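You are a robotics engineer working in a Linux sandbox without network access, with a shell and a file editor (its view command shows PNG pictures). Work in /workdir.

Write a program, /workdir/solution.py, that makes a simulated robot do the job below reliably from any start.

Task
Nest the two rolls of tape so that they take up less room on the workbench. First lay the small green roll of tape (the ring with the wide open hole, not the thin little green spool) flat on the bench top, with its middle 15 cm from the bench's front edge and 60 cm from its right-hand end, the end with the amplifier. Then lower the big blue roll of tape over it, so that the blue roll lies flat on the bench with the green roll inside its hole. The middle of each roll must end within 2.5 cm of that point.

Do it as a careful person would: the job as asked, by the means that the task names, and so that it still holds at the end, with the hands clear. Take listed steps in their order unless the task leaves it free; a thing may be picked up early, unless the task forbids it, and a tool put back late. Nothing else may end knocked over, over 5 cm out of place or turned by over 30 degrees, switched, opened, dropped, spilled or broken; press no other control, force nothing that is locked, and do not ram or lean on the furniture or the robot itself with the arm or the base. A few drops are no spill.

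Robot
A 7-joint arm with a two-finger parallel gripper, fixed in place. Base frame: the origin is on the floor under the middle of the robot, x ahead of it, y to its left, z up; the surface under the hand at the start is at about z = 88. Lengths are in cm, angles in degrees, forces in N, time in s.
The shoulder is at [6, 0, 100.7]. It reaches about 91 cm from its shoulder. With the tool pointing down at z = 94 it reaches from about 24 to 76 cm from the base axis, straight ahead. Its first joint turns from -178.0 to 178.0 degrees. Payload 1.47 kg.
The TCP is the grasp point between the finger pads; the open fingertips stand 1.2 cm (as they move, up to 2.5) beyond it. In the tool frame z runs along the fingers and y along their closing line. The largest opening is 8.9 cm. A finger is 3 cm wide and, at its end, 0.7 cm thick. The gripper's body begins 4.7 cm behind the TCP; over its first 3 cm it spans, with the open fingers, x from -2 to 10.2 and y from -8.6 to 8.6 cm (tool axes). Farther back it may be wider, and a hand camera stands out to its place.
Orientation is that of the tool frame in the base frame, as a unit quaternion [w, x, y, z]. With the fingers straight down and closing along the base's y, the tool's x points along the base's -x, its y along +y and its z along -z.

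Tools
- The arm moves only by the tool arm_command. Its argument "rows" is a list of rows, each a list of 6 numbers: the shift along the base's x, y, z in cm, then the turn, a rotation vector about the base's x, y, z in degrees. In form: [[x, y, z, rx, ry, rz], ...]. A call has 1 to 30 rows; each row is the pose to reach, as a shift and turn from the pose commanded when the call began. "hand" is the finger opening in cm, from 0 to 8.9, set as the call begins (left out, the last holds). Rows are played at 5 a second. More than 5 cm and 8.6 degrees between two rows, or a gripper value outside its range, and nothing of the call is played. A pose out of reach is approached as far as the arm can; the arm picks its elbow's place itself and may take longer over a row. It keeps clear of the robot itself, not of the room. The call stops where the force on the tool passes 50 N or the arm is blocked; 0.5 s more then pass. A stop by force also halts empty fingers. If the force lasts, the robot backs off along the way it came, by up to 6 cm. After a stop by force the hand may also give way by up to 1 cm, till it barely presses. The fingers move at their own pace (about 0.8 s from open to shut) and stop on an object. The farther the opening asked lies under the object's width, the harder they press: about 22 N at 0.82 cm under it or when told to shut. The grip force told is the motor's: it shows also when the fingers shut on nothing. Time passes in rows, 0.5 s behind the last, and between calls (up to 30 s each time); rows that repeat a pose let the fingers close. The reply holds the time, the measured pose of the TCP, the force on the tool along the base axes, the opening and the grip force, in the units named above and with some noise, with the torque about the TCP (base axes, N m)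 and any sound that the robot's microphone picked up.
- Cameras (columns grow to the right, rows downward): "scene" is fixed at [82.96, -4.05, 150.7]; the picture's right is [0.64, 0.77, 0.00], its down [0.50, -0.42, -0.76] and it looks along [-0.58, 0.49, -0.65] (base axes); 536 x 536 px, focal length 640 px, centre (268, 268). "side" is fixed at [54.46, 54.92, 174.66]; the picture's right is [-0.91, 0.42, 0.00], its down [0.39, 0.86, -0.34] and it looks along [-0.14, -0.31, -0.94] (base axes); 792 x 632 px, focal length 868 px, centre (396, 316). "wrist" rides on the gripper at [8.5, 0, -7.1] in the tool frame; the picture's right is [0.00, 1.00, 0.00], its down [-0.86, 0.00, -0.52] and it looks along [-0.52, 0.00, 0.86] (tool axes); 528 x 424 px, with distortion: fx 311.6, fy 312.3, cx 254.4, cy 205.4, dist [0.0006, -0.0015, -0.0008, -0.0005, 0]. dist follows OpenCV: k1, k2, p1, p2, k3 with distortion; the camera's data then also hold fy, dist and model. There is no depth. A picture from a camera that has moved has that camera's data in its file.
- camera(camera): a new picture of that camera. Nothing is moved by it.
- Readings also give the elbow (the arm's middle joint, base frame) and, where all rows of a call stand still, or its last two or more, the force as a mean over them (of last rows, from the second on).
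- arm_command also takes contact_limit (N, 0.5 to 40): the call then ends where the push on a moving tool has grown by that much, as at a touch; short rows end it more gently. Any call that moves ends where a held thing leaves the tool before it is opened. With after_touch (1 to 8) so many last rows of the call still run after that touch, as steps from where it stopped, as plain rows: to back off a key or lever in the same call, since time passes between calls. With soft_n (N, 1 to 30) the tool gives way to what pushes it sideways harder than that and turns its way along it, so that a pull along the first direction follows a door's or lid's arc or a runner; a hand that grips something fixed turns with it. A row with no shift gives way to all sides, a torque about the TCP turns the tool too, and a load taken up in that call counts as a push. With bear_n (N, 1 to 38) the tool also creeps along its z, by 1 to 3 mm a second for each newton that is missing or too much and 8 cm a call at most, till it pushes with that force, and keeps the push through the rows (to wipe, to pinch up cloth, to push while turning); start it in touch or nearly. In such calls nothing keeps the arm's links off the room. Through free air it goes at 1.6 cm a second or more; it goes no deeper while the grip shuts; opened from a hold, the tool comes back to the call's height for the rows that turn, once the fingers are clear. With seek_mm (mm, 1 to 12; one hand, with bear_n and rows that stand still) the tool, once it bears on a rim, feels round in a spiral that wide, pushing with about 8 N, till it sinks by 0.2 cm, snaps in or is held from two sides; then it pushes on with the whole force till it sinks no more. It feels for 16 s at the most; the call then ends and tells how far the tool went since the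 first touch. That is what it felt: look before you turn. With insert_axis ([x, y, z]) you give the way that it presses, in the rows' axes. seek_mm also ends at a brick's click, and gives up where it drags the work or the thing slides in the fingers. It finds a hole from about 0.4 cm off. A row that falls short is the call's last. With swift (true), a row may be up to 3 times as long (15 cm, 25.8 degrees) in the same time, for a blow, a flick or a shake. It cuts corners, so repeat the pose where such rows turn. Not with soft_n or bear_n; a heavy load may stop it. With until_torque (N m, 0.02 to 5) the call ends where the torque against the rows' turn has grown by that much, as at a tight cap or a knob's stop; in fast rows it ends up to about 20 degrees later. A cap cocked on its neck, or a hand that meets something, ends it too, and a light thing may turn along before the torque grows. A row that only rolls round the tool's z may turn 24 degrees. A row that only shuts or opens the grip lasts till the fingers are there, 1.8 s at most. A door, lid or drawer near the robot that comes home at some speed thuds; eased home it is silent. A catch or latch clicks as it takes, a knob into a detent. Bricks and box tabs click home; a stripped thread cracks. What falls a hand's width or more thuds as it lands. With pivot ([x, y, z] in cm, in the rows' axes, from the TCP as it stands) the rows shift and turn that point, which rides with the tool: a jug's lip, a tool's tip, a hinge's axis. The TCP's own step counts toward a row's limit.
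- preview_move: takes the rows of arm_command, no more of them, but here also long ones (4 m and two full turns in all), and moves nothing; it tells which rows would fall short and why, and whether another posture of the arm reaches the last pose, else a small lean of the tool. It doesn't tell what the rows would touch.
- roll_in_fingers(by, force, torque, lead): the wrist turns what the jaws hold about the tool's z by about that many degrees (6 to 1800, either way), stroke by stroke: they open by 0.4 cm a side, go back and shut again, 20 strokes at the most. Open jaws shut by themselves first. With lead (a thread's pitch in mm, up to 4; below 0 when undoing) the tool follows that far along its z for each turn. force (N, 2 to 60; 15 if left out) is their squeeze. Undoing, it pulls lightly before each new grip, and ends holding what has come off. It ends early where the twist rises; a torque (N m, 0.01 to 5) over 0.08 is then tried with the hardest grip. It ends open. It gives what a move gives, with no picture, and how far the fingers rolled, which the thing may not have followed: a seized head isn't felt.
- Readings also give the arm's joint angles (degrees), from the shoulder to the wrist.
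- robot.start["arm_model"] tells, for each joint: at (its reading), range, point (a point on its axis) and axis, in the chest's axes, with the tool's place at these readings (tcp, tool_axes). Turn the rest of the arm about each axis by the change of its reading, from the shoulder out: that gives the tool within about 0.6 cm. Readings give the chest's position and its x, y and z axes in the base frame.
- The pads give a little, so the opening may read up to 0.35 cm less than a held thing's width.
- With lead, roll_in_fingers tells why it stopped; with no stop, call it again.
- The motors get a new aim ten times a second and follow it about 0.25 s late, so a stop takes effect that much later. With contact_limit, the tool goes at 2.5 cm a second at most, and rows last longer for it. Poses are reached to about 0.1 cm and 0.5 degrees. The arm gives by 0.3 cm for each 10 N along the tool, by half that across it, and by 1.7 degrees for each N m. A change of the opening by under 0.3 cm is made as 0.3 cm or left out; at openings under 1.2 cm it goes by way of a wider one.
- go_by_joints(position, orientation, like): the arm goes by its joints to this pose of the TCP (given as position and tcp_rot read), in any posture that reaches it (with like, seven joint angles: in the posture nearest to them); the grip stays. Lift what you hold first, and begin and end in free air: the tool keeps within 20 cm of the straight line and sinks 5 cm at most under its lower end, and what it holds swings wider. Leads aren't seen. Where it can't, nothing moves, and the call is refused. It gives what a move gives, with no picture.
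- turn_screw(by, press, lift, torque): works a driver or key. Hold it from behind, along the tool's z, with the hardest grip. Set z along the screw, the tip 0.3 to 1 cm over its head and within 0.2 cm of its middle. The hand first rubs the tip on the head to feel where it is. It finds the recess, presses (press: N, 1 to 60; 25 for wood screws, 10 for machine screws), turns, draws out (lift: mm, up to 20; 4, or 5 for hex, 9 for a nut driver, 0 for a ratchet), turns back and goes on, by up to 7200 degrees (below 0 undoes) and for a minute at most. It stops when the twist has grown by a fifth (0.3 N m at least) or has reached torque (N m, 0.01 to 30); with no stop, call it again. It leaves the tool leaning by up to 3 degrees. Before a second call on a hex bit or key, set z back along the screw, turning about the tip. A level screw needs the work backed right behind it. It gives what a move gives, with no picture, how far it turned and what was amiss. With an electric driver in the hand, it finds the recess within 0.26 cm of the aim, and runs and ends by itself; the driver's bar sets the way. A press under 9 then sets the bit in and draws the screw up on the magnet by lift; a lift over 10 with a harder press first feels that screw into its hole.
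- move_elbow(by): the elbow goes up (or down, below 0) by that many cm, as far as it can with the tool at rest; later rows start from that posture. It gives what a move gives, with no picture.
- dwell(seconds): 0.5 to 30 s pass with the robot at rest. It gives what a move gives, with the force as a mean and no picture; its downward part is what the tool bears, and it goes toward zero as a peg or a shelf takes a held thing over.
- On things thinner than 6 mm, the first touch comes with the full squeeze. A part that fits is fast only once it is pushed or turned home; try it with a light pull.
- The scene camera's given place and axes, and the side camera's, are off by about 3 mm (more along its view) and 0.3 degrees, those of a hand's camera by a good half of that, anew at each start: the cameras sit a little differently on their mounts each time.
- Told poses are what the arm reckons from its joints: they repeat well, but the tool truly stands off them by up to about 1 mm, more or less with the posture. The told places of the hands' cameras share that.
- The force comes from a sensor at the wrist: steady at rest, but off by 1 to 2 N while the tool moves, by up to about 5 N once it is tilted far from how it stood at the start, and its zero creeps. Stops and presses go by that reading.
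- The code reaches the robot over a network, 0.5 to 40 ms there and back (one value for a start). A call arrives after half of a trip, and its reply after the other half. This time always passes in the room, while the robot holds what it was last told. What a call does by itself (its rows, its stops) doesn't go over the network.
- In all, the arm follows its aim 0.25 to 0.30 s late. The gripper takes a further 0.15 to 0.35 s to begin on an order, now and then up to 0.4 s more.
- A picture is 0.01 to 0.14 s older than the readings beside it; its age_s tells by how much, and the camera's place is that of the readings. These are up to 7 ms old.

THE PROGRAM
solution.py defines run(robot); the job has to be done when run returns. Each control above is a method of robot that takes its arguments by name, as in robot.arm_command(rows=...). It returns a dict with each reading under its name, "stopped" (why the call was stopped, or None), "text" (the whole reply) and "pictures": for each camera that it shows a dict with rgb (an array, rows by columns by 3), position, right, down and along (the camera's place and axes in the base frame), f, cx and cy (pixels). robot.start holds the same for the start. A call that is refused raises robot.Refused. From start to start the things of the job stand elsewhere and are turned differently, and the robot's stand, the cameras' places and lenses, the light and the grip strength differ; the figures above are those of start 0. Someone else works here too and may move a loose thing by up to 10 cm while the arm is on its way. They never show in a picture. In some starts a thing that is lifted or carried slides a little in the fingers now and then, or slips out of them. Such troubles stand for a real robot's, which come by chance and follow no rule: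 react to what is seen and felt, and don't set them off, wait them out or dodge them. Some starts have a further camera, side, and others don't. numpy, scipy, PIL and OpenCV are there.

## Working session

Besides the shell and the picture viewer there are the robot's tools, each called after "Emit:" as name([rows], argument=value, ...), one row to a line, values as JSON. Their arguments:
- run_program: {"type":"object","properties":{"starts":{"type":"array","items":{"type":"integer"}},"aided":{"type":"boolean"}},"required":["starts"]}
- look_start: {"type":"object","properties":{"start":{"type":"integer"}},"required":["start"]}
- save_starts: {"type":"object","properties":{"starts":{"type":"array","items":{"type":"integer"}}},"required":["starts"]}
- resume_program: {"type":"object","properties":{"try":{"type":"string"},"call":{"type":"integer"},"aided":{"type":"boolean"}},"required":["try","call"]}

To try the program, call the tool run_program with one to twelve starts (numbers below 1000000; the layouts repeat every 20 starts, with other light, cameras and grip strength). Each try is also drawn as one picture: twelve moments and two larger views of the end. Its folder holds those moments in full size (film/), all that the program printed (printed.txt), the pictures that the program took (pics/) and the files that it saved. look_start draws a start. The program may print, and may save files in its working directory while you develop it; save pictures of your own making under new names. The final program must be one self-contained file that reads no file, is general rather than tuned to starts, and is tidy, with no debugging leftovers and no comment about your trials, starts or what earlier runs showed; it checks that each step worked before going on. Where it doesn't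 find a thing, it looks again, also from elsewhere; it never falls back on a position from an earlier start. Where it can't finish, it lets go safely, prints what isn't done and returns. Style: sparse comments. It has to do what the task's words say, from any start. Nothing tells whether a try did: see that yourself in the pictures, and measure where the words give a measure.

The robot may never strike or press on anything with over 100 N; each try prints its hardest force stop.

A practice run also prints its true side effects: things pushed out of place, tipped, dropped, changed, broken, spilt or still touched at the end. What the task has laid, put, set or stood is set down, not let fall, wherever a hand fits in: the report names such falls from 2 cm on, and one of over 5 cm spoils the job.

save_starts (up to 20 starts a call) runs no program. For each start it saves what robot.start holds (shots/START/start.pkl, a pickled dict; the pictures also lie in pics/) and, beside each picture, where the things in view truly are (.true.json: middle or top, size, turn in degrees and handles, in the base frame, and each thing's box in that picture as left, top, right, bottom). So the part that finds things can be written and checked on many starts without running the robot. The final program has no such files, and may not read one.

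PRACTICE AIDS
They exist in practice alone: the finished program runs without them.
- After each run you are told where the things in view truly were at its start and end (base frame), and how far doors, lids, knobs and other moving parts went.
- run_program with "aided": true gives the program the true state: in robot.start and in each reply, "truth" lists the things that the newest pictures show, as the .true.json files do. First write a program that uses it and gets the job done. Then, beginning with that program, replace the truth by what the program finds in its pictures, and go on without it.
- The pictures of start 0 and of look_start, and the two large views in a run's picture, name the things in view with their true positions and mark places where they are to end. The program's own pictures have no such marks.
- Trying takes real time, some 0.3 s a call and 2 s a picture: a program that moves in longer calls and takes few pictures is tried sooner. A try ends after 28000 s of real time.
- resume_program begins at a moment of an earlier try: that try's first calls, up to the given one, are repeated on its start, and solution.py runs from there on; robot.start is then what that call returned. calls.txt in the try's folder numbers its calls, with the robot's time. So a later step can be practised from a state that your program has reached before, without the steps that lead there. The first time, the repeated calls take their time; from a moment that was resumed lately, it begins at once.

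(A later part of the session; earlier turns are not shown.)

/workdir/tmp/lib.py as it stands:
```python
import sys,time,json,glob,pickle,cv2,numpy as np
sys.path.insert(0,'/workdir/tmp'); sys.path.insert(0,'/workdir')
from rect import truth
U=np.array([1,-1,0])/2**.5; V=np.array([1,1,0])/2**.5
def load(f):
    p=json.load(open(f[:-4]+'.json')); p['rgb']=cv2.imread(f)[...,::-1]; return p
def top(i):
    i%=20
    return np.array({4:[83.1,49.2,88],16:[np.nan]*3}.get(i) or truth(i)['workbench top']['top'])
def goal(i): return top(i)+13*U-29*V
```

```bash
cd /workdir && ls && cat dev.py
```

```text
dev.py
pics
runs
shots
solution.py
start0
tmp
"""Lay the green roll of tape at its place on the bench and lower the blue roll over it."""
from collections import namedtuple

import cv2
import numpy as np
from scipy.ndimage import map_coordinates, uniform_filter1d
from scipy.optimize import least_squares
from scipy.spatial.transform import Rotation

FROM_FRONT, FROM_END, TOLERANCE = 15.0, 60.0, 2.5
BENCH_Z = 88.0

# Radii of the tape, of the card core and of the hole; then the height.
Roll = namedtuple("Roll", "name outer core hole height")
GREEN = Roll("green", 3.1, 2.05, 1.7, 1.9)
BLUE = Roll("blue", 5.6, 4.1, 3.8, 2.5)
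OTHER = {GREEN: BLUE, BLUE: GREEN}
PLAY = BLUE.hole - GREEN.outer
TOUCHING = BLUE.outer + GREEN.outer
WALL = (BLUE.outer + BLUE.hole) / 2 - 0.15

SHOULDER = np.array([6.0, 0.0, 100.7])
ARM_LENGTH, HAND_LENGTH, WRIST_OFFSET = 64.9, 24.7, 7.6
WIDE, NARROW, NARROWEST = 8.9, 4.4, 3.2
NEAR, ROOM = 0.9, 12.5
MOST_STEPS = 16
HOVER, CARRY = 8.0, 3.3
UP = np.array([0.0, 0.0, 1.0])


def log(*a):  # DEBUG
    print(*[np.round(x, 2).tolist() if isinstance(x, (np.ndarray, float)) else x for x in a], file=open("dbg.txt", "a"))  # DEBUG


class Unfinished(Exception):
    """The job can't be taken further."""


class Slipped(Exception):
    """The roll has left the fingers."""


def unit(v):
    return v / np.linalg.norm(v)


def heading(degrees):
    return np.array([np.cos(np.radians(degrees)), np.sin(np.radians(degrees)), 0.0])


def azimuth(v):
    return float(np.degrees(np.arctan2(v[1], v[0])))


def wrap(degrees):
    return (degrees + 180.0) % 360.0 - 180.0


def apart(a, b):
    return float(np.hypot(a[0] - b[0], a[1] - b[1]))


def at_height(point, z):
    return np.array([point[0], point[1], z])


# ---------------------------------------------------------------- pictures

class View:
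    """A picture with its camera."""

    def __init__(self, picture):
        self.rgb = np.asarray(picture["rgb"], np.float32)
        self.eye = np.asarray(picture["position"], float)
        self.axes = np.array([picture[k] for k in ("right", "down", "along")], float)
        self.focal = picture["f"], picture.get("fy", picture["f"])
        self.centre = picture["cx"], picture["cy"]
        self.dist = picture.get("dist", np.zeros(5))

    def sample(self, image, points):
        """The image's values at points in the room; NaN where they are out of view."""
        local = (points - self.eye) @ self.axes.T
        depth = np.maximum(local[..., 2], 1e-3)
        x, y = (np.clip(local[..., i] / depth, -2, 2) for i in (0, 1))
        k1, k2, p1, p2, k3 = self.dist
        r = x * x + y * y
        gain = 1 + r * (k1 + r * (k2 + r * k3))
        col = self.focal[0] * (x * gain + 2 * p1 * x * y + p2 * (r + 2 * x * x)) + self.centre[0]
        row = self.focal[1] * (y * gain + p1 * (r + 2 * y * y) + 2 * p2 * x * y) + self.centre[1]
        values = map_coordinates(image, [row, col], order=1, cval=np.nan)
        return np.where(local[..., 2] > 1.0, values, np.nan)

    def onto_plane(self, points, origin, normal):
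        """Slide points along their lines of sight onto a plane."""
        rays = points - self.eye
        return self.eye + rays * (((origin - self.eye) @ normal) / (rays @ normal))[..., None]

    def tint(self, roll):
        """Where the roll's colour is, and a linear measure of it for placing edges."""
        r, g, b = cv2.split(cv2.GaussianBlur(self.rgb, (0, 0), 0.7))
        if roll is BLUE:
            mask, strength = (b > 1.3 * r + 4) & (b > 1.15 * g + 2), b - r
        else:
            mask, strength = (g > 1.1 * r + 3) & (g > 1.12 * b + 3), g - r
        return mask.astype(np.float32), strength

    def woodiness(self):
        r, _, b = cv2.split(cv2.GaussianBlur(self.rgb, (0, 0), 0.7))
        return (r - b) / (r + b + 30)


class Sighting:
    """A roll's pose (the middle of its upper face, its axis) and the shares of its edges that fit."""

    def __init__(self, roll, top, axis, core_share, share):
        self.roll, self.top, self.axis = roll, top, axis
        self.core_share, self.share = core_share, share
        self.middle = top - axis * roll.height / 2
        self.bottom = top - axis * roll.height
        self.tilt = float(np.degrees(np.arccos(np.clip(axis[2], -1, 1))))
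        self.lowest = self.bottom[2] - roll.outer * np.hypot(*axis[:2])


def ring_candidates(view, roll, mask, near, span):
    """Best matches of the roll's upper face in the level plane through near."""
    cell = 0.2 if span < 30 else 0.4
    half = int((roll.outer + 1.5) / cell)
    radius = np.hypot(*np.mgrid[-half:half + 1, -half:half + 1]) * cell
    face = (radius > roll.core) & (radius < roll.outer)
    hole = radius < roll.core - 0.2
    around = (radius > roll.outer + 0.3) & (radius < roll.outer + 1.5)
    kernel = face / face.sum() - hole / hole.sum() - 0.5 * around / around.sum()
    steps = np.arange(-span - roll.outer, span + roll.outer, cell)
    grid = near + np.stack(np.broadcast_arrays(steps[:, None], steps[None, :], 0.0), -1)
    plan = np.nan_to_num(view.sample(mask, grid)).astype(np.float32)
    score = cv2.filter2D(plan, -1, kernel.astype(np.float32), borderType=cv2.BORDER_CONSTANT)
    score[np.linalg.norm(grid - near, axis=-1) > span] = 0
    for _ in range(3):
        best = np.unravel_index(score.argmax(), score.shape)
        if score[best] < 0.15:
            return
        yield grid[best]
        score[np.linalg.norm(grid - grid[best], axis=-1) < roll.core] = 0


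def spokes(axis, count=90):
    a = unit(np.cross([0.0, 1.0, 0.0], axis))
    turn = np.linspace(0, 2 * np.pi, count, endpoint=False)[:, None]
    return np.cos(turn) * a + np.sin(turn) * np.cross(axis, a)


def rim_points(view, mask, strength, centres, outward, radius, sense, window):
    """Colour edges on spokes near a circle; sense is 1 where the colour lies outside it."""
    steps = np.linspace(-window - 0.3, window + 0.3, 61)
    pitch = steps[1] - steps[0]
    gap = max(2, int(round(0.2 / pitch)))
    lines = centres[:, None] + outward[:, None] * (radius + sense * steps)[None, :, None]
    inside, level = view.sample(mask, lines), view.sample(strength, lines)
    found, which = [], []
    for i in range(len(lines)):
        rises = np.flatnonzero((inside[i, :-1] < 0.5) & (inside[i, 1:] >= 0.5))
        rises = rises[(rises >= gap) & (rises < len(steps) - gap - 1)]
        if not len(rises):
            continue
        k = rises[np.abs(steps[rises]).argmin()]
        part = level[i, k - gap:k + gap + 2]
        if not part[-1] - part[0] > 12:
            continue
        share = np.clip((part - part[0]) / (part[-1] - part[0]), 0, 1)
        step = steps[k + gap + 1] - np.sum(share[1:] + share[:-1]) / 2 * pitch
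        found.append(centres[i] + outward[i] * (radius + sense * step))
        which.append(i)
    return np.reshape(found, (-1, 3)), np.array(which, int)


def fit_ring(view, roll, mask, strength, top, axis, freedom):
    """Fit the core's rim and the outline; freedom is 2 (place), 3 (and height) or 5 (and tilt)."""
    first = np.r_[top, axis[:2] / axis[2]]

    def pose(free):
        p = np.r_[free, first[freedom:]]
        return p[:3], unit(np.array([p[3], p[4], 1.0]))

    def misses(free, points, drops, radii):
        middle, normal = pose(free)
        centres = middle - drops[:, None] * normal
        return np.linalg.norm(view.onto_plane(points, centres, normal) - centres, axis=1) - radii

    free = first[:freedom]
    for window in (1.1, 0.8, 0.5, 0.3, 0.3):
        middle, normal = pose(free)
        outward = spokes(normal)
        drop = np.where(outward @ (view.eye - middle) > roll.outer, roll.height, 0.0)
        core, _ = rim_points(view, mask, strength, middle + 0 * outward, outward, roll.core, 1, window)
        outline, which = rim_points(view, mask, strength, middle - drop[:, None] * normal, outward,
                                    roll.outer, -1, window)
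        if len(core) < 20:
            return None
        data = (np.vstack([core, outline]), np.r_[np.zeros(len(core)), drop[which]],
                np.r_[np.full(len(core), roll.core), np.full(len(outline), roll.outer)])
        free = least_squares(lambda q: np.r_[misses(q, *data), 0.02 * (q - first[:freedom])], free,
                             loss="cauchy", f_scale=window / 6, max_nfev=25).x
    middle, normal = pose(free)
    close = np.abs(misses(free, *data)) < 0.04 + np.linalg.norm(middle - view.eye) / view.focal[0]
    return Sighting(roll, middle, normal, close[:len(core)].sum() / len(outward), close.sum() / (2 * len(outward)))


def find_ring(view, roll, near, span, freedoms=(3, 5), axis=UP, least=0.5):
    """The roll whose upper face lies within span of near and shows that share of its core, or None."""
    mask, strength = view.tint(roll)
    fits = []
    for guess in ring_candidates(view, roll, mask, near, span):
        for freedom in freedoms:
            seen = fit_ring(view, roll, mask, strength, guess, axis, freedom)
            if seen and seen.core_share >= least and abs(seen.top[2] - near[2]) < 5:
                fits.append(seen)
        if any(seen.share > 0.7 for seen in fits):
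            break
    return max(fits, key=lambda seen: seen.share - 0.004 * seen.tilt, default=None)


def wood_borders(view, origin, inward, across, along):
    """Points where the bench's wood begins, on lines that run inward."""
    side = np.cross(inward, UP)
    depth = np.arange(*across, 0.1)
    grid = origin + np.arange(*along, 0.5)[:, None, None] * side + depth[None, :, None] * inward
    wood = view.sample(view.woodiness(), grid)
    colour = np.nan_to_num(np.stack([view.sample(channel, grid) for channel in cv2.split(view.rgb)], -1))
    known = uniform_filter1d(np.isfinite(wood).astype(float), 41, axis=1, mode="constant") > 0.999
    wood = np.nan_to_num(wood)
    mean = uniform_filter1d(wood, 15, axis=1)
    after, before = np.roll(mean, -8, 1), np.roll(mean, 8, 1)
    rise = np.where(known & (before < 0.7 * after), after - before, 0)
    points = []
    for i in np.flatnonzero(rise.max(1) > 0.08):
        k = np.flatnonzero(rise[i] > max(0.08, 0.5 * rise[i].max()))[0]
        k += rise[i, k:k + 15].argmax()
        part = colour[i, k - 8:k + 9]
        if len(part) == 17:
            change = part[-1] - part[0]
            share = np.clip((part - part[0]) @ change / (change @ change + 1), 0, 1)
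            points.append(grid[i, k + 8] - inward * 0.1 * np.sum(share[1:] + share[:-1]) / 2)
    return np.reshape(points, (-1, 3))


def straight_edge(points, inward, slack, length):
    """The best supported line whose normal is within slack degrees of inward: normal and points."""
    if len(points) < 2 * length:
        return None
    best = np.zeros(len(points), bool)
    for turn in np.arange(-slack, slack + 0.1, 0.5):
        offsets = points @ heading(azimuth(inward) + turn)
        together = np.abs(offsets[:, None] - offsets) < 0.35
        row = together[together.sum(1).argmax()]
        if row.sum() > best.sum():
            best = row
    if best.sum() < 2 * length:
        return None
    points = points[best]
    normal = np.r_[np.linalg.svd((points - points.mean(0))[:, :2], full_matrices=False)[2][1], 0.0]
    return normal * np.sign(normal @ inward), points


# ---------------------------------------------------------------- the arm

def tool_axes(yaw, lean=0.0):
    """Fingers down, the camera's side toward yaw; lean swings the fingertips toward that side."""
    x = heading(yaw) * np.cos(np.radians(lean)) + UP * np.sin(np.radians(lean))
    y = heading(yaw - 90)
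    return np.column_stack([x, y, np.cross(x, y)])


def bearing(point):
    return azimuth(point - SHOULDER)


def spare_reach(point, yaw=0.0, lean=0.0):
    z = tool_axes(yaw, lean)[:, 2]
    arm = point - HAND_LENGTH * z - SHOULDER
    return ARM_LENGTH - np.hypot(arm @ z, np.linalg.norm(np.cross(arm, z)) - WRIST_OFFSET)


def within_reach(point, yaw=0.0, lean=0.0, spare=0.2):
    """The point, drawn in toward the robot as far as need be."""
    inward = -heading(bearing(point))
    for _ in range(500):
        if spare_reach(point, yaw, lean) >= spare:
            break
        point = point + 0.1 * inward
    return point


def tip_length(opening, lean=0.0):
    """How far the fingertips stand below the TCP."""
    length = np.interp(opening, [1.8, 3.0, 4.5, 6.2, 7.5, 8.9], [2.51, 2.47, 2.33, 2.05, 1.72, 1.2])
    return length * np.cos(np.radians(lean)) + 1.5 * abs(np.sin(np.radians(lean)))


class Arm:
    def __init__(self, robot):
        self.robot = robot
        self.note(robot.start)

    def note(self, reply):
        w, x, y, z = reply["tcp_rot"]
        self.axes = Rotation.from_quat([x, y, z, w]).as_matrix()
        self.position = np.array(reply["position"], float)
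        self.opening = reply["opening"]
        self.yaw = azimuth(self.axes[:, 1]) + 90
        self.lean = float(np.degrees(np.arcsin(self.axes[2, 0])))
        self.stopped = reply.get("stopped")
        log("  arm", reply["time_s"], reply["position"], round(self.yaw), round(self.lean, 1), self.opening, reply["grasp_force"], reply["ft_force"], reply["torque"], [round(j) for j in reply["joint angles"]], (self.stopped or "")[:70], [l for l in reply["text"].split("\n") if l.split(":")[0] not in ("time_s", "position", "tcp_rot", "ft_force", "torque", "opening", "grasp_force", "joint angles", "elbow", "chest position", "chest axes", "mean force") and not l.startswith("joints allow") and l != self.stopped] or "")  # DEBUG

    def move(self, target, yaw=None, lean=None, speed=18.0, offset=np.zeros(3), **options):
        """Take the tool's point at offset straight to target, within the reach; False if stopped."""
        start, lean0 = self.position + self.axes @ offset, self.lean
        yaw0 = bearing(start) + wrap(self.yaw - bearing(start))
        yaw = yaw0 if yaw is None else bearing(target) + wrap(yaw - bearing(target))
        lean = lean0 if lean is None else lean
        eased = "contact_limit" not in options
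        steps = max(np.linalg.norm(target - start) / (speed / 5), np.hypot(yaw - yaw0, lean - lean0) / 6)
        count = int(steps) + 1 + eased
        shares = np.arange(1, count + 1) / count
        if eased:
            shares -= 0.03 * np.sin(2 * np.pi * shares)
        for part in np.array_split(shares, (count + 23) // 24):
            rows = []
            for s in part:
                turn = yaw0 + s * (yaw - yaw0), lean0 + s * (lean - lean0)
                axes = tool_axes(*turn)
                place = within_reach(start + s * (target - start) - axes @ offset, *turn)
                twist = Rotation.from_matrix(axes @ self.axes.T).as_rotvec(degrees=True)
                rows.append(np.r_[place - self.position, twist].tolist())
            self.note(self.robot.arm_command(rows=rows, **options))
            if self.stopped or np.linalg.norm(place - self.position) > 0.8 or abs(wrap(turn[0] - self.yaw)) > 2:
                return False
< truncated lines 345-498 >
...e = straight_edge(np.vstack([edge, more]), inward, 3, 15) or (inward, edge)
            right = np.cross(inward, UP)
            origin += inward * ((edge.mean(0) - origin) @ inward)
            end = straight_edge(wood_borders(view, origin, -right, (-80, 10), (1, 25)), -right, 3, 8)
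            if end:
                corner = origin + right * np.median((end[1] - origin) @ right)
                self.inward, self.right = inward, right
                self.goal = corner + FROM_FRONT * inward - FROM_END * right
                log("end", azimuth(inward), azimuth(end[0]), len(edge), len(end[1]), "corner", corner, "GOAL", self.goal)  # DEBUG
                return
        raise Unfinished("the bench's right-hand end wasn't found")

    # ---- taking a roll

    def plan_grip(self, seen, refused):
        """How to take a roll: the green one across, the blue one by its wall."""
        green, other = seen.roll is GREEN, self.last.get(OTHER[seen.roll])
        if green:
            ways = [(lean, 0, WIDE) for lean in (0, 12, 24, 36)]
        else:
            ways = [(0, side, opening) for side in (-1, 1) for opening in (NARROW, NARROWEST)]
        plans = []
        for turn in range(-50, 150, 10):
            yaw = bearing(seen.middle) + turn
            across, line = heading(yaw), heading(yaw - 90)
            for lean, side, opening in ways:
                point = seen.middle + side * WALL * line
                corners = [point + s * (opening / 2 + t) * line + w * across
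                           for s in (-1, 1) for t in (0, 0.8) for w in (-1.5, 0, 1.5)]
                room = min(apart(c, other.middle) for c in corners) - other.roll.outer if other else 9.0
                cost = abs(wrap(yaw - azimuth(-self.right))) / 90 + (side > 0) + lean / 10 + (opening == NARROWEST)
                cost += 3 * max(0, 0.7 - spare_reach(at_height(point, self.bench + HOVER), yaw, lean))
                cost += 1.5 * max(0, 2.0 - room) + 6 * max(0, 0.4 - room)
                cost += sum(4 * max(0, 1 - abs(wrap(yaw - bad)) / 50) for bad in refused)
                if green and seen.tilt > 8:
                    cost += 8 * abs(line @ unit(at_height(seen.axis, 0)))
                plans.append((cost, Grip(yaw, lean, side, opening, room)))
        return min(plans)[1]

    def grip_point(self, seen, grip):
        return seen.middle + grip.side * WALL * heading(grip.yaw - 90)

    def reach_round(self, roll):
        """Bring the open fingers down on both sides of a roll until they touch; its sighting and the grip."""
        arm, refused, seen = self.arm, [], self.last[roll]
        for _ in range(8):
            grip = self.plan_grip(seen, refused)
            log("plan", *grip)  # DEBUG
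            hover = at_height(self.grip_point(seen, grip), max(self.bench + HOVER, seen.top[2] + 5.5))
            self.travel(hover, grip.yaw, grip.lean, hand=grip.opening)
            before, seen = seen, self.look(roll, arm.view(), seen.top, 14)
            if seen is None:
                seen = self.locate(roll)
                continue
            if apart(seen.middle, before.middle) > 1.2:
                continue
            tips = tip_length(grip.opening, grip.lean)
            highest = seen.top[2] + roll.outer * np.hypot(*seen.axis[:2])
            arm.move(at_height(self.grip_point(seen, grip), max(highest, self.bench + BLUE.height) + tips + 1.0),
                     grip.yaw, grip.lean)
            touched = arm.feel_down(self.bench + tips + 0.6, speed=2.5) or arm.feel_down(self.bench + tips - 1.2)
            floor = arm.position[2] - tips
            if touched and floor < self.bench + 0.7:
                if self.flat(seen) and floor < self.bench + 0.05 + 0.65 * (not self.felt):
                    self.bench, self.level, self.felt = floor, seen.bottom[2], True
                return seen, grip, floor
            if touched and grip.room < 0.4 and seen.top[2] - self.level + self.bench > floor + 0.35:
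                return seen, grip, floor
            refused.append(grip.yaw)
        raise Unfinished("the fingers can't get round the %s roll" % roll.name)

    def pick(self, roll):
        """Take a roll and lift it just clear of the things on the bench."""
        arm = self.arm
        seen, self.grip, floor = self.reach_round(roll)
        width = 2 * roll.outer if roll is GREEN else roll.outer - roll.hole + 0.2
        tips = max(self.bench + (0.2 if roll is GREEN else 0.6), floor + 0.1)
        point = self.grip_point(seen, self.grip)
        arm.move(at_height(point, tips + tip_length(width, self.grip.lean)), self.grip.yaw, self.grip.lean)
        arm.grip(0)
        log("gripped", arm.opening)  # DEBUG
        if abs(arm.opening - width) > 0.8:
            arm.grip(self.grip.opening)
            raise Slipped
        self.held, self.width, self.origin = roll, arm.opening, seen.middle
        self.offset = arm.axes.T @ (seen.top - arm.position)
        self.taken = self.offset
        arm.shift(max(CARRY - max(0.0, seen.lowest - self.level), 1.0) * UP, speed=6)
        self.height = arm.position[2]
        return self.in_hand(arm.view())

    # ---- with a roll in the hand

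    def check_hold(self):
        arm = self.arm
        if abs(arm.opening - self.width) > 0.3 or "left the tool" in (arm.stopped or ""):
            arm.grip(0)
        if arm.opening < 1.0:
            self.part_with()
            raise Slipped
        self.width = arm.opening

    def part_with(self):
        """Note that the held roll now lies under where it hung."""
        roll, self.held = self.held, None
        top = at_height(self.arm.position + self.arm.axes @ self.offset, self.level + roll.height)
        self.last[roll] = Sighting(roll, top, UP, 0, 0)

    def in_hand(self, view):
        """The held roll's pose as the picture shows it, or else as it was last seen in the fingers."""
        arm = self.arm
        self.check_hold()
        top = arm.position + arm.axes @ self.offset
        seen = find_ring(view, self.held, top, 3.5, freedoms=(5,), least=0.35)
        if seen:
            self.offset = arm.axes.T @ (seen.top - arm.position)
        log("in hand", self.held.name, *((self.offset, arm.axes.T @ seen.axis, seen.tilt, seen.core_share, seen.share) if seen else "-"))  # DEBUG
        return seen or Sighting(self.held, top, UP, 0, 0)

    def wants_regrip(self, seen):
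        """Whether the roll has slid so far that it had better be put down and taken anew."""
        slid = seen.tilt > 5 or np.linalg.norm((self.offset - self.taken)[2]) > 0.5 or not seen.share
        self.regrips += slid
        return slid and self.regrips <= 4

    def detour(self, start, end):
        """Waypoints that lead round the other roll, on the bench and within reach."""
        other = self.last[OTHER[self.held]].middle
        length = apart(start, end)
        if length < 1 or min(apart(start, other), apart(end, other)) < TOUCHING:
            return []
        ahead = at_height(end - start, 0) / length
        aside = np.cross(UP, ahead)
        if not 0 < (other - start) @ ahead < length or abs((other - start) @ aside) > TOUCHING:
            return []
        routes = []
        for side in (-1, 1):
            route = []
            for along in (-3.5, 3.5):
                point = at_height(other + side * (TOUCHING + 0.5) * aside + along * ahead, self.height)
                point += self.inward * max(0.0, (self.goal - point) @ self.inward - FROM_FRONT + self.held.outer + 4.5)
                route.append(within_reach(point, spare=0.8))
            way = apart(start, route[0]) + apart(route[1], end)
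            routes.append((way - 10 * min(apart(point, other) for point in route), route))
        return min(routes, key=lambda route: route[0])[1]

    def carry(self, target):
        """Carry the held roll level to above target, gripped from the bench's front if by its wall."""
        arm = self.arm
        if self.grip.side:
            yaw = azimuth(self.grip.side * self.right)
        else:
            yaw = bearing(target) + np.clip(wrap(arm.yaw - bearing(target)), -130, 130)
        if arm.position[2] < self.height - 0.3:
            arm.move(at_height(arm.position, self.height), speed=6)
            self.check_hold()
        for point in self.detour(arm.position + arm.axes @ self.offset, target) + [target]:
            z = self.height + (arm.axes @ self.offset)[2]
            arrived = arm.move(at_height(point, z), yaw if point is target or self.grip.side else None,
                               self.grip.lean, speed=10, offset=self.offset)
            self.check_hold()
            if not arrived:
                return False
        return True

    def sink(self, seen):
        """Lower the held roll until it touches; True if that is on the bench."""
        arm = self.arm
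        rest = self.seen_from - (seen.lowest - self.level)
        if not arm.feel_down(min(rest + 0.6, arm.position[2] - 0.1), speed=2.5):
            arm.feel_down(self.bench + tip_length(self.width, self.grip.lean) - 0.4)
        self.check_hold()
        return arm.position[2] < rest + 0.9

    def let_go(self, by):
        arm = self.arm
        self.part_with()
        arm.grip(self.width + by)
        arm.shift(2.5 * UP, speed=4)

    def set_down(self, target):
        """Set the held roll on the bench at target; False, and still held, if something is in the way."""
        arm = self.arm
        if not self.carry(target):
            return False
        seen = self.in_hand(arm.view())
        self.seen_from = arm.position[2]
        if apart(seen.middle, target) > 0.25:
            arm.shift(at_height(target - seen.middle, 0), speed=6)
        if not self.sink(seen):
            return False
        self.let_go(1.3)
        return True

    def put_aside(self):
        """Set the held roll down on the nearest free spot that leaves the goal clear."""
        other = OTHER[self.held]
        here = self.arm.position + self.arm.axes @ self.offset
        taken = [self.seat, self.last[other].middle] + self.hints(other)
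        spots = [self.goal + along * self.right for along in range(-50, 21, 5)]
        spots = [s for s in spots if spare_reach(at_height(s, self.bench + HOVER)) > 0.5] + [self.origin]
        for _ in range(4):
            spot = min(spots, key=lambda s: apart(s, here) + 20 * sum(max(0, ROOM - apart(s, t)) for t in taken))
            log("aside", spot)  # DEBUG
            if self.set_down(spot):
                return
            taken.append(spot)
        raise Unfinished("there is no free spot for the %s roll" % self.held.name)

    def centre_over_green(self):
        """Centre the blue roll's hole over the green roll, seen through it; the blue's pose, or None."""
        arm = self.arm
        for _ in range(4):
            view = arm.view()
            blue = self.in_hand(view)
            self.seen_from = arm.position[2]
            near = at_height(self.last[GREEN].middle, self.level + GREEN.height)
            green = find_ring(view, GREEN, near, 2.5, freedoms=(2,), least=0.25)
            log("green below", *((green.top, green.core_share, green.share) if green else "-"))  # DEBUG
            if not green or not blue.share or blue.tilt > 10 or apart(green.middle, self.seat) > NEAR + 0.2:
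                return None
            miss = at_height(green.middle - blue.bottom, 0)
            log("miss", miss)  # DEBUG
            if np.linalg.norm(miss) > 0.12:
                arm.shift(miss, speed=6)
                self.check_hold()
            if np.linalg.norm(miss) < 0.35:
                return blue
        return None

    def lower_over_green(self):
        """Lower the blue roll round the green one and let go; False, and still held, if it won't go."""
        arm = self.arm
        for _ in range(2):
            blue = self.carry(self.last[GREEN].middle) and self.centre_over_green()
            if not blue:
                return False
            # Centred until the fingertips near the green roll's top; then aside, so the inner finger fits.
            met = arm.feel_down(self.bench + GREEN.height + 0.15 + tip_length(self.width), speed=2.5)
            self.check_hold()
            if met:
                continue
            for step in (PLAY, 0.3):
                arm.shift(step * self.grip.side * arm.axes[:, 1] + (0.3 if met else 0) * UP, speed=3)
                self.check_hold()
                met = not self.sink(blue)
                if not met:
                    self.let_go(0.7)
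                    return True
        return False

    # ---- the steps

    def lay_green(self):
        if self.wants_regrip(self.pick(GREEN)) or not self.set_down(self.seat):
            self.put_aside()

    def lay_blue(self):
        if self.wants_regrip(self.pick(BLUE)) or not self.lower_over_green():
            self.put_aside()

    def clear_blue(self):
        self.pick(BLUE)
        self.put_aside()

    def work(self):
        self.survey()
        newest = GREEN
        for _ in range(MOST_STEPS):
            green, blue = self.observe(newest)
            gap = apart(green.middle, blue.middle)
            nested = gap < PLAY + 0.5 and self.flat(green) and self.flat(blue)
            log("STATE", gap, apart(green.middle, self.goal), apart(blue.middle, self.goal), self.flat(green), self.flat(blue))  # DEBUG
            if nested and max(apart(seen.middle, self.goal) for seen in (green, blue)) < TOLERANCE - 0.7:
                return
            green_on_top = gap < TOUCHING and self.flat(blue) and not self.flat(green)
            if nested or (gap < TOUCHING and not self.flat(blue)):
                step, newest = self.clear_blue, BLUE
            elif self.flat(green) and apart(green.middle, self.seat) < NEAR:
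                step, newest = self.lay_blue, BLUE
            elif apart(blue.middle, self.seat) < ROOM - 1 and not green_on_top:
                step, newest = self.clear_blue, BLUE
            else:
                step, newest = self.lay_green, GREEN
            log("STEP", step.__name__)  # DEBUG
            try:
                step()
            except Slipped:
                log("SLIPPED")  # DEBUG
                print("The %s roll got out of the fingers; looking for it again." % newest.name)
        raise Unfinished("the tries are used up")

    def give_up(self):
        """Put down what is held and take the hand clear."""
        arm = self.arm
        if self.held:
            arm.feel_down(self.bench + tip_length(arm.opening, arm.lean) - 0.4, speed=2.0)
            arm.grip(arm.opening + 0.8)
        if arm.position[2] < self.bench + 14:
            arm.move(at_height(arm.position, self.bench + 14), speed=6)


def run(robot):
    job = Job(robot)
    try:
        job.work()
        print("The green roll lies inside the blue one at the goal.")
    except (Unfinished, robot.Refused) as why:
        print("Not done: the rolls aren't nested at the goal (%s)." % why)
        job.give_up()
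```

```bash
cd /workdir && cat tmp/sum.py; ls -d */ | head -50; ls tries 2>/dev/null | head -50
```

```text
from lib import *
import re
for d in sorted(glob.glob(f'/workdir/runs/{sys.argv[1]}_*'),key=lambda d:int(d.split('start')[1])):
    i=int(d.split('start')[1]); L=open(d+'/dbg.txt').read().split('\n')
    g=[json.loads(l[l.index('GOAL')+5:]) for l in L if 'GOAL' in l]
    e=(np.array(g[0])-goal(i)) if g else np.zeros(3)
    ev=[]
    for l in L:
        if l.startswith('STEP'): ev.append(l.split()[1])
        elif l.startswith(('SLIPPED','REFUSED','aside')): ev.append(l.split()[0])
        elif l.startswith('in hand') and (l.endswith('-') or float(l.split()[-3])>2): ev.append('tilt'+l.split()[-3])
        elif l.startswith('miss') and np.linalg.norm(json.loads(l[5:]))>0.35: ev.append(l)
        elif l.startswith(('look','green below')) and l.endswith('-') and not l.startswith('look'): ev.append('nogreen')
    st=[l for l in L if l.startswith('STATE')]
    t=[l.split()[1] for l in L if l.startswith('  arm')][-1]
    print(i,'u%.2f v%.2f'%(e@U,e@V),t+'s',' '.join(ev),'|',st[-1][6:] if st else '', '|',open(d+'/printed.txt').read().strip().split('\n')[-1][:40])
pics/
runs/
shots/
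start0/
tmp/
```

```bash
cd /workdir && sed -n 340,502p dev.py
```

```text
        return self.move(self.position + by, **options)

    def feel_down(self, z, speed=1.0, limit=2.5):
        """Sink to z at the most; True if something stopped the hand."""
        return not self.move(at_height(self.position, z), speed=speed, contact_limit=limit)

    def grip(self, opening):
        self.note(self.robot.arm_command(rows=[[0.0] * 6] * 2, hand=float(np.clip(opening, 0, WIDE))))

    def swing(self, target, yaw, lean=0.0):
        """Go by the joints to a pose in free air, in the plain posture: elbow up, wrist straight."""
        x, y, z, w = Rotation.from_matrix(tool_axes(yaw, lean)).as_quat().tolist()
        plain = [bearing(target), 15, 0, 75, 0, 80, wrap(bearing(target) - yaw)]
        try:
            self.note(self.robot.go_by_joints(position=target.tolist(), orientation=[w, x, y, z], like=plain))
        except self.robot.Refused as why:
            log("REFUSED", why)  # DEBUG
            return False
        return not self.stopped

    def view(self, camera="wrist"):
        return View(self.robot.camera(camera=camera)["pictures"][camera])


# ---------------------------------------------------------------- the job

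Grip = namedtuple("Grip", "yaw lean side opening room")


class Job:
    def __init__(self, robot):
        self.arm = Arm(robot)
        self.fixed = [name for name in robot.start["pictures"] if name != "wrist"]
        self.bench = BENCH_Z        # the top's height, as felt
        self.level = BENCH_Z        # the same, as the wrist camera sees it from close by
        self.goal = self.inward = self.right = None
        self.last = {}              # the newest sighting of each roll
        self.held = None
        self.felt = False
        self.regrips = 0

    @property
    def seat(self):
        """The green roll's place: the blue one ends nearer the front, to leave room for a finger."""
        return self.goal + PLAY * self.inward

    # ---- looking

    def travel(self, target, yaw, lean=0.0, **options):
        """Move the empty hand, clear of what lies on the bench."""
        arm = self.arm
        target = within_reach(target, yaw, lean, 0.5)
        if arm.position[2] < self.bench + HOVER - 1:
            arm.move(at_height(arm.position, self.bench + HOVER), speed=8)
        if arm.move(target, yaw, lean, **options):
            return
        arm.shift(8 * UP)
        high = within_reach(at_height(target, max(target[2], self.bench + 20)), yaw, lean, 3.0)
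        if not (arm.swing(high, yaw, lean) and arm.move(target, yaw, lean, **options)):
            raise Unfinished("the arm can't get to where it is needed")

    def lookout(self, point, yaw, height):
        """A place for the TCP from which the wrist camera sees the point."""
        place = at_height(point, self.bench + height) + heading(yaw) * 0.3 * (height - HOVER)
        return within_reach(place, spare=1.5)

    def look(self, roll, view, near, span):
        seen = find_ring(view, roll, at_height(near, self.bench + roll.height), span)
        log("look", roll.name, *((seen.top, seen.tilt, seen.core_share, seen.share) if seen else "-"))  # DEBUG
        if seen:
            self.last[roll] = seen
        return seen

    def hints(self, roll, views=None):
        """Rough places of a roll from the fixed cameras, the surest first."""
        near = at_height(SHOULDER, self.bench + roll.height)
        found = [find_ring(view, roll, near, 95, freedoms=(2,), least=0.4)
                 for view in views or map(self.arm.view, self.fixed)]
        return [seen.top for seen in sorted(filter(None, found), key=lambda seen: -seen.share)]

    def locate(self, roll):
        """Find a roll with the wrist camera: where it was, where the other cameras see it, or anywhere."""
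        yaw = azimuth(-self.right)

        def places():
            if roll in self.last:
                yield self.last[roll].top, yaw, 15
            for hint in self.hints(roll):
                yield hint, yaw, 15
            for turn in (0, -90):
                for along in (0, -20, -40, -60, 20):
                    yield self.goal + along * self.right, yaw + turn, 28

        for point, facing, height in places():
            self.travel(self.lookout(point, facing, height), facing, hand=WIDE)
            self.view = self.arm.view()
            seen = self.look(roll, self.view, point, 12 + height)
            if seen:
                return seen
        raise Unfinished("the %s roll is nowhere to be seen" % roll.name)

    def observe(self, first):
        """Fresh sightings of the green and the blue roll."""
        seen, other = self.locate(first), OTHER[first]
        if not self.look(other, self.view, seen.top, 25):
            covered = (first is BLUE and other in self.last and not self.flat(seen)
                       and apart(seen.middle, self.last[other].middle) < TOUCHING + 1)
            if not covered:
                self.locate(other)
        return self.last[GREEN], self.last[BLUE]

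    def flat(self, seen):
        return seen.tilt < 5 and abs(seen.bottom[2] - self.level) < 0.9

    def find_front(self):
        """Look down on the rolls and the bench's edge before them; its inward normal and points on it."""
        arm = self.arm
        views = [View(arm.robot.start["pictures"][name]) for name in self.fixed]
        hints = [hint for roll in (GREEN, BLUE) for hint in self.hints(roll, views)[:1]]
        points = [np.mean(hints, 0)] if hints else []
        for point in points + [SHOULDER + 55 * heading(turn) for turn in (45, 15, 75, -15, -45)]:
            yaw = bearing(point) + 85
            place = self.lookout(point, yaw, 30)
            if not arm.swing(place, yaw):
                self.travel(place, yaw)
            view = arm.view()
            rolls = [self.look(roll, view, point, 45) for roll in (GREEN, BLUE)]
            heights = [seen.bottom[2] for seen in rolls if seen and seen.tilt < 8]
            if heights and abs(np.mean(heights) - self.bench) > 1.0:
                self.bench = self.level = float(np.mean(heights))
            inward, origin = heading(bearing(point)), at_height(point, self.bench)
            front = straight_edge(wood_borders(view, origin, inward, (-45, 10), (-30, 30)), inward, 45, 15)
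            if front:
                return front
        raise Unfinished("the bench's front edge wasn't found")

    def survey(self):
        """Measure the bench's front edge and right-hand end, and from them the goal."""
        inward, edge = self.find_front()
        for inset, height, lean in ((4, 26, 55), (10, 32, 65), (5, 30, -22), (10, 22, -35)):
            right = np.cross(inward, UP)
            yaw = azimuth(right * lean)
            place = at_height(SHOULDER, self.bench + height)
            place += inward * ((edge.mean(0) - place) @ inward + inset)
            while spare_reach(place + right, yaw, lean) > 2.0:
                place += right
            self.travel(place, yaw, lean)
            view = self.arm.view()
            origin = at_height(place - inset * inward, self.bench)
            more = wood_borders(view, origin, inward, (-5, 5), (-10, 45))
            inward, edge = straight_edge(np.vstack([edge, more]), inward, 3, 15) or (inward, edge)
            right = np.cross(inward, UP)
            origin += inward * ((edge.mean(0) - origin) @ inward)
            end = straight_edge(wood_borders(view, origin, -right, (-80, 10), (1, 25)), -right, 3, 8)
            if end:
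                corner = origin + right * np.median((end[1] - origin) @ right)
                self.inward, self.right = inward, right
                self.goal = corner + FROM_FRONT * inward - FROM_END * right
                log("end", azimuth(inward), azimuth(end[0]), len(edge), len(end[1]), "corner", corner, "GOAL", self.goal)  # DEBUG
                return
        raise Unfinished("the bench's right-hand end wasn't found")

    # ---- taking a roll
```

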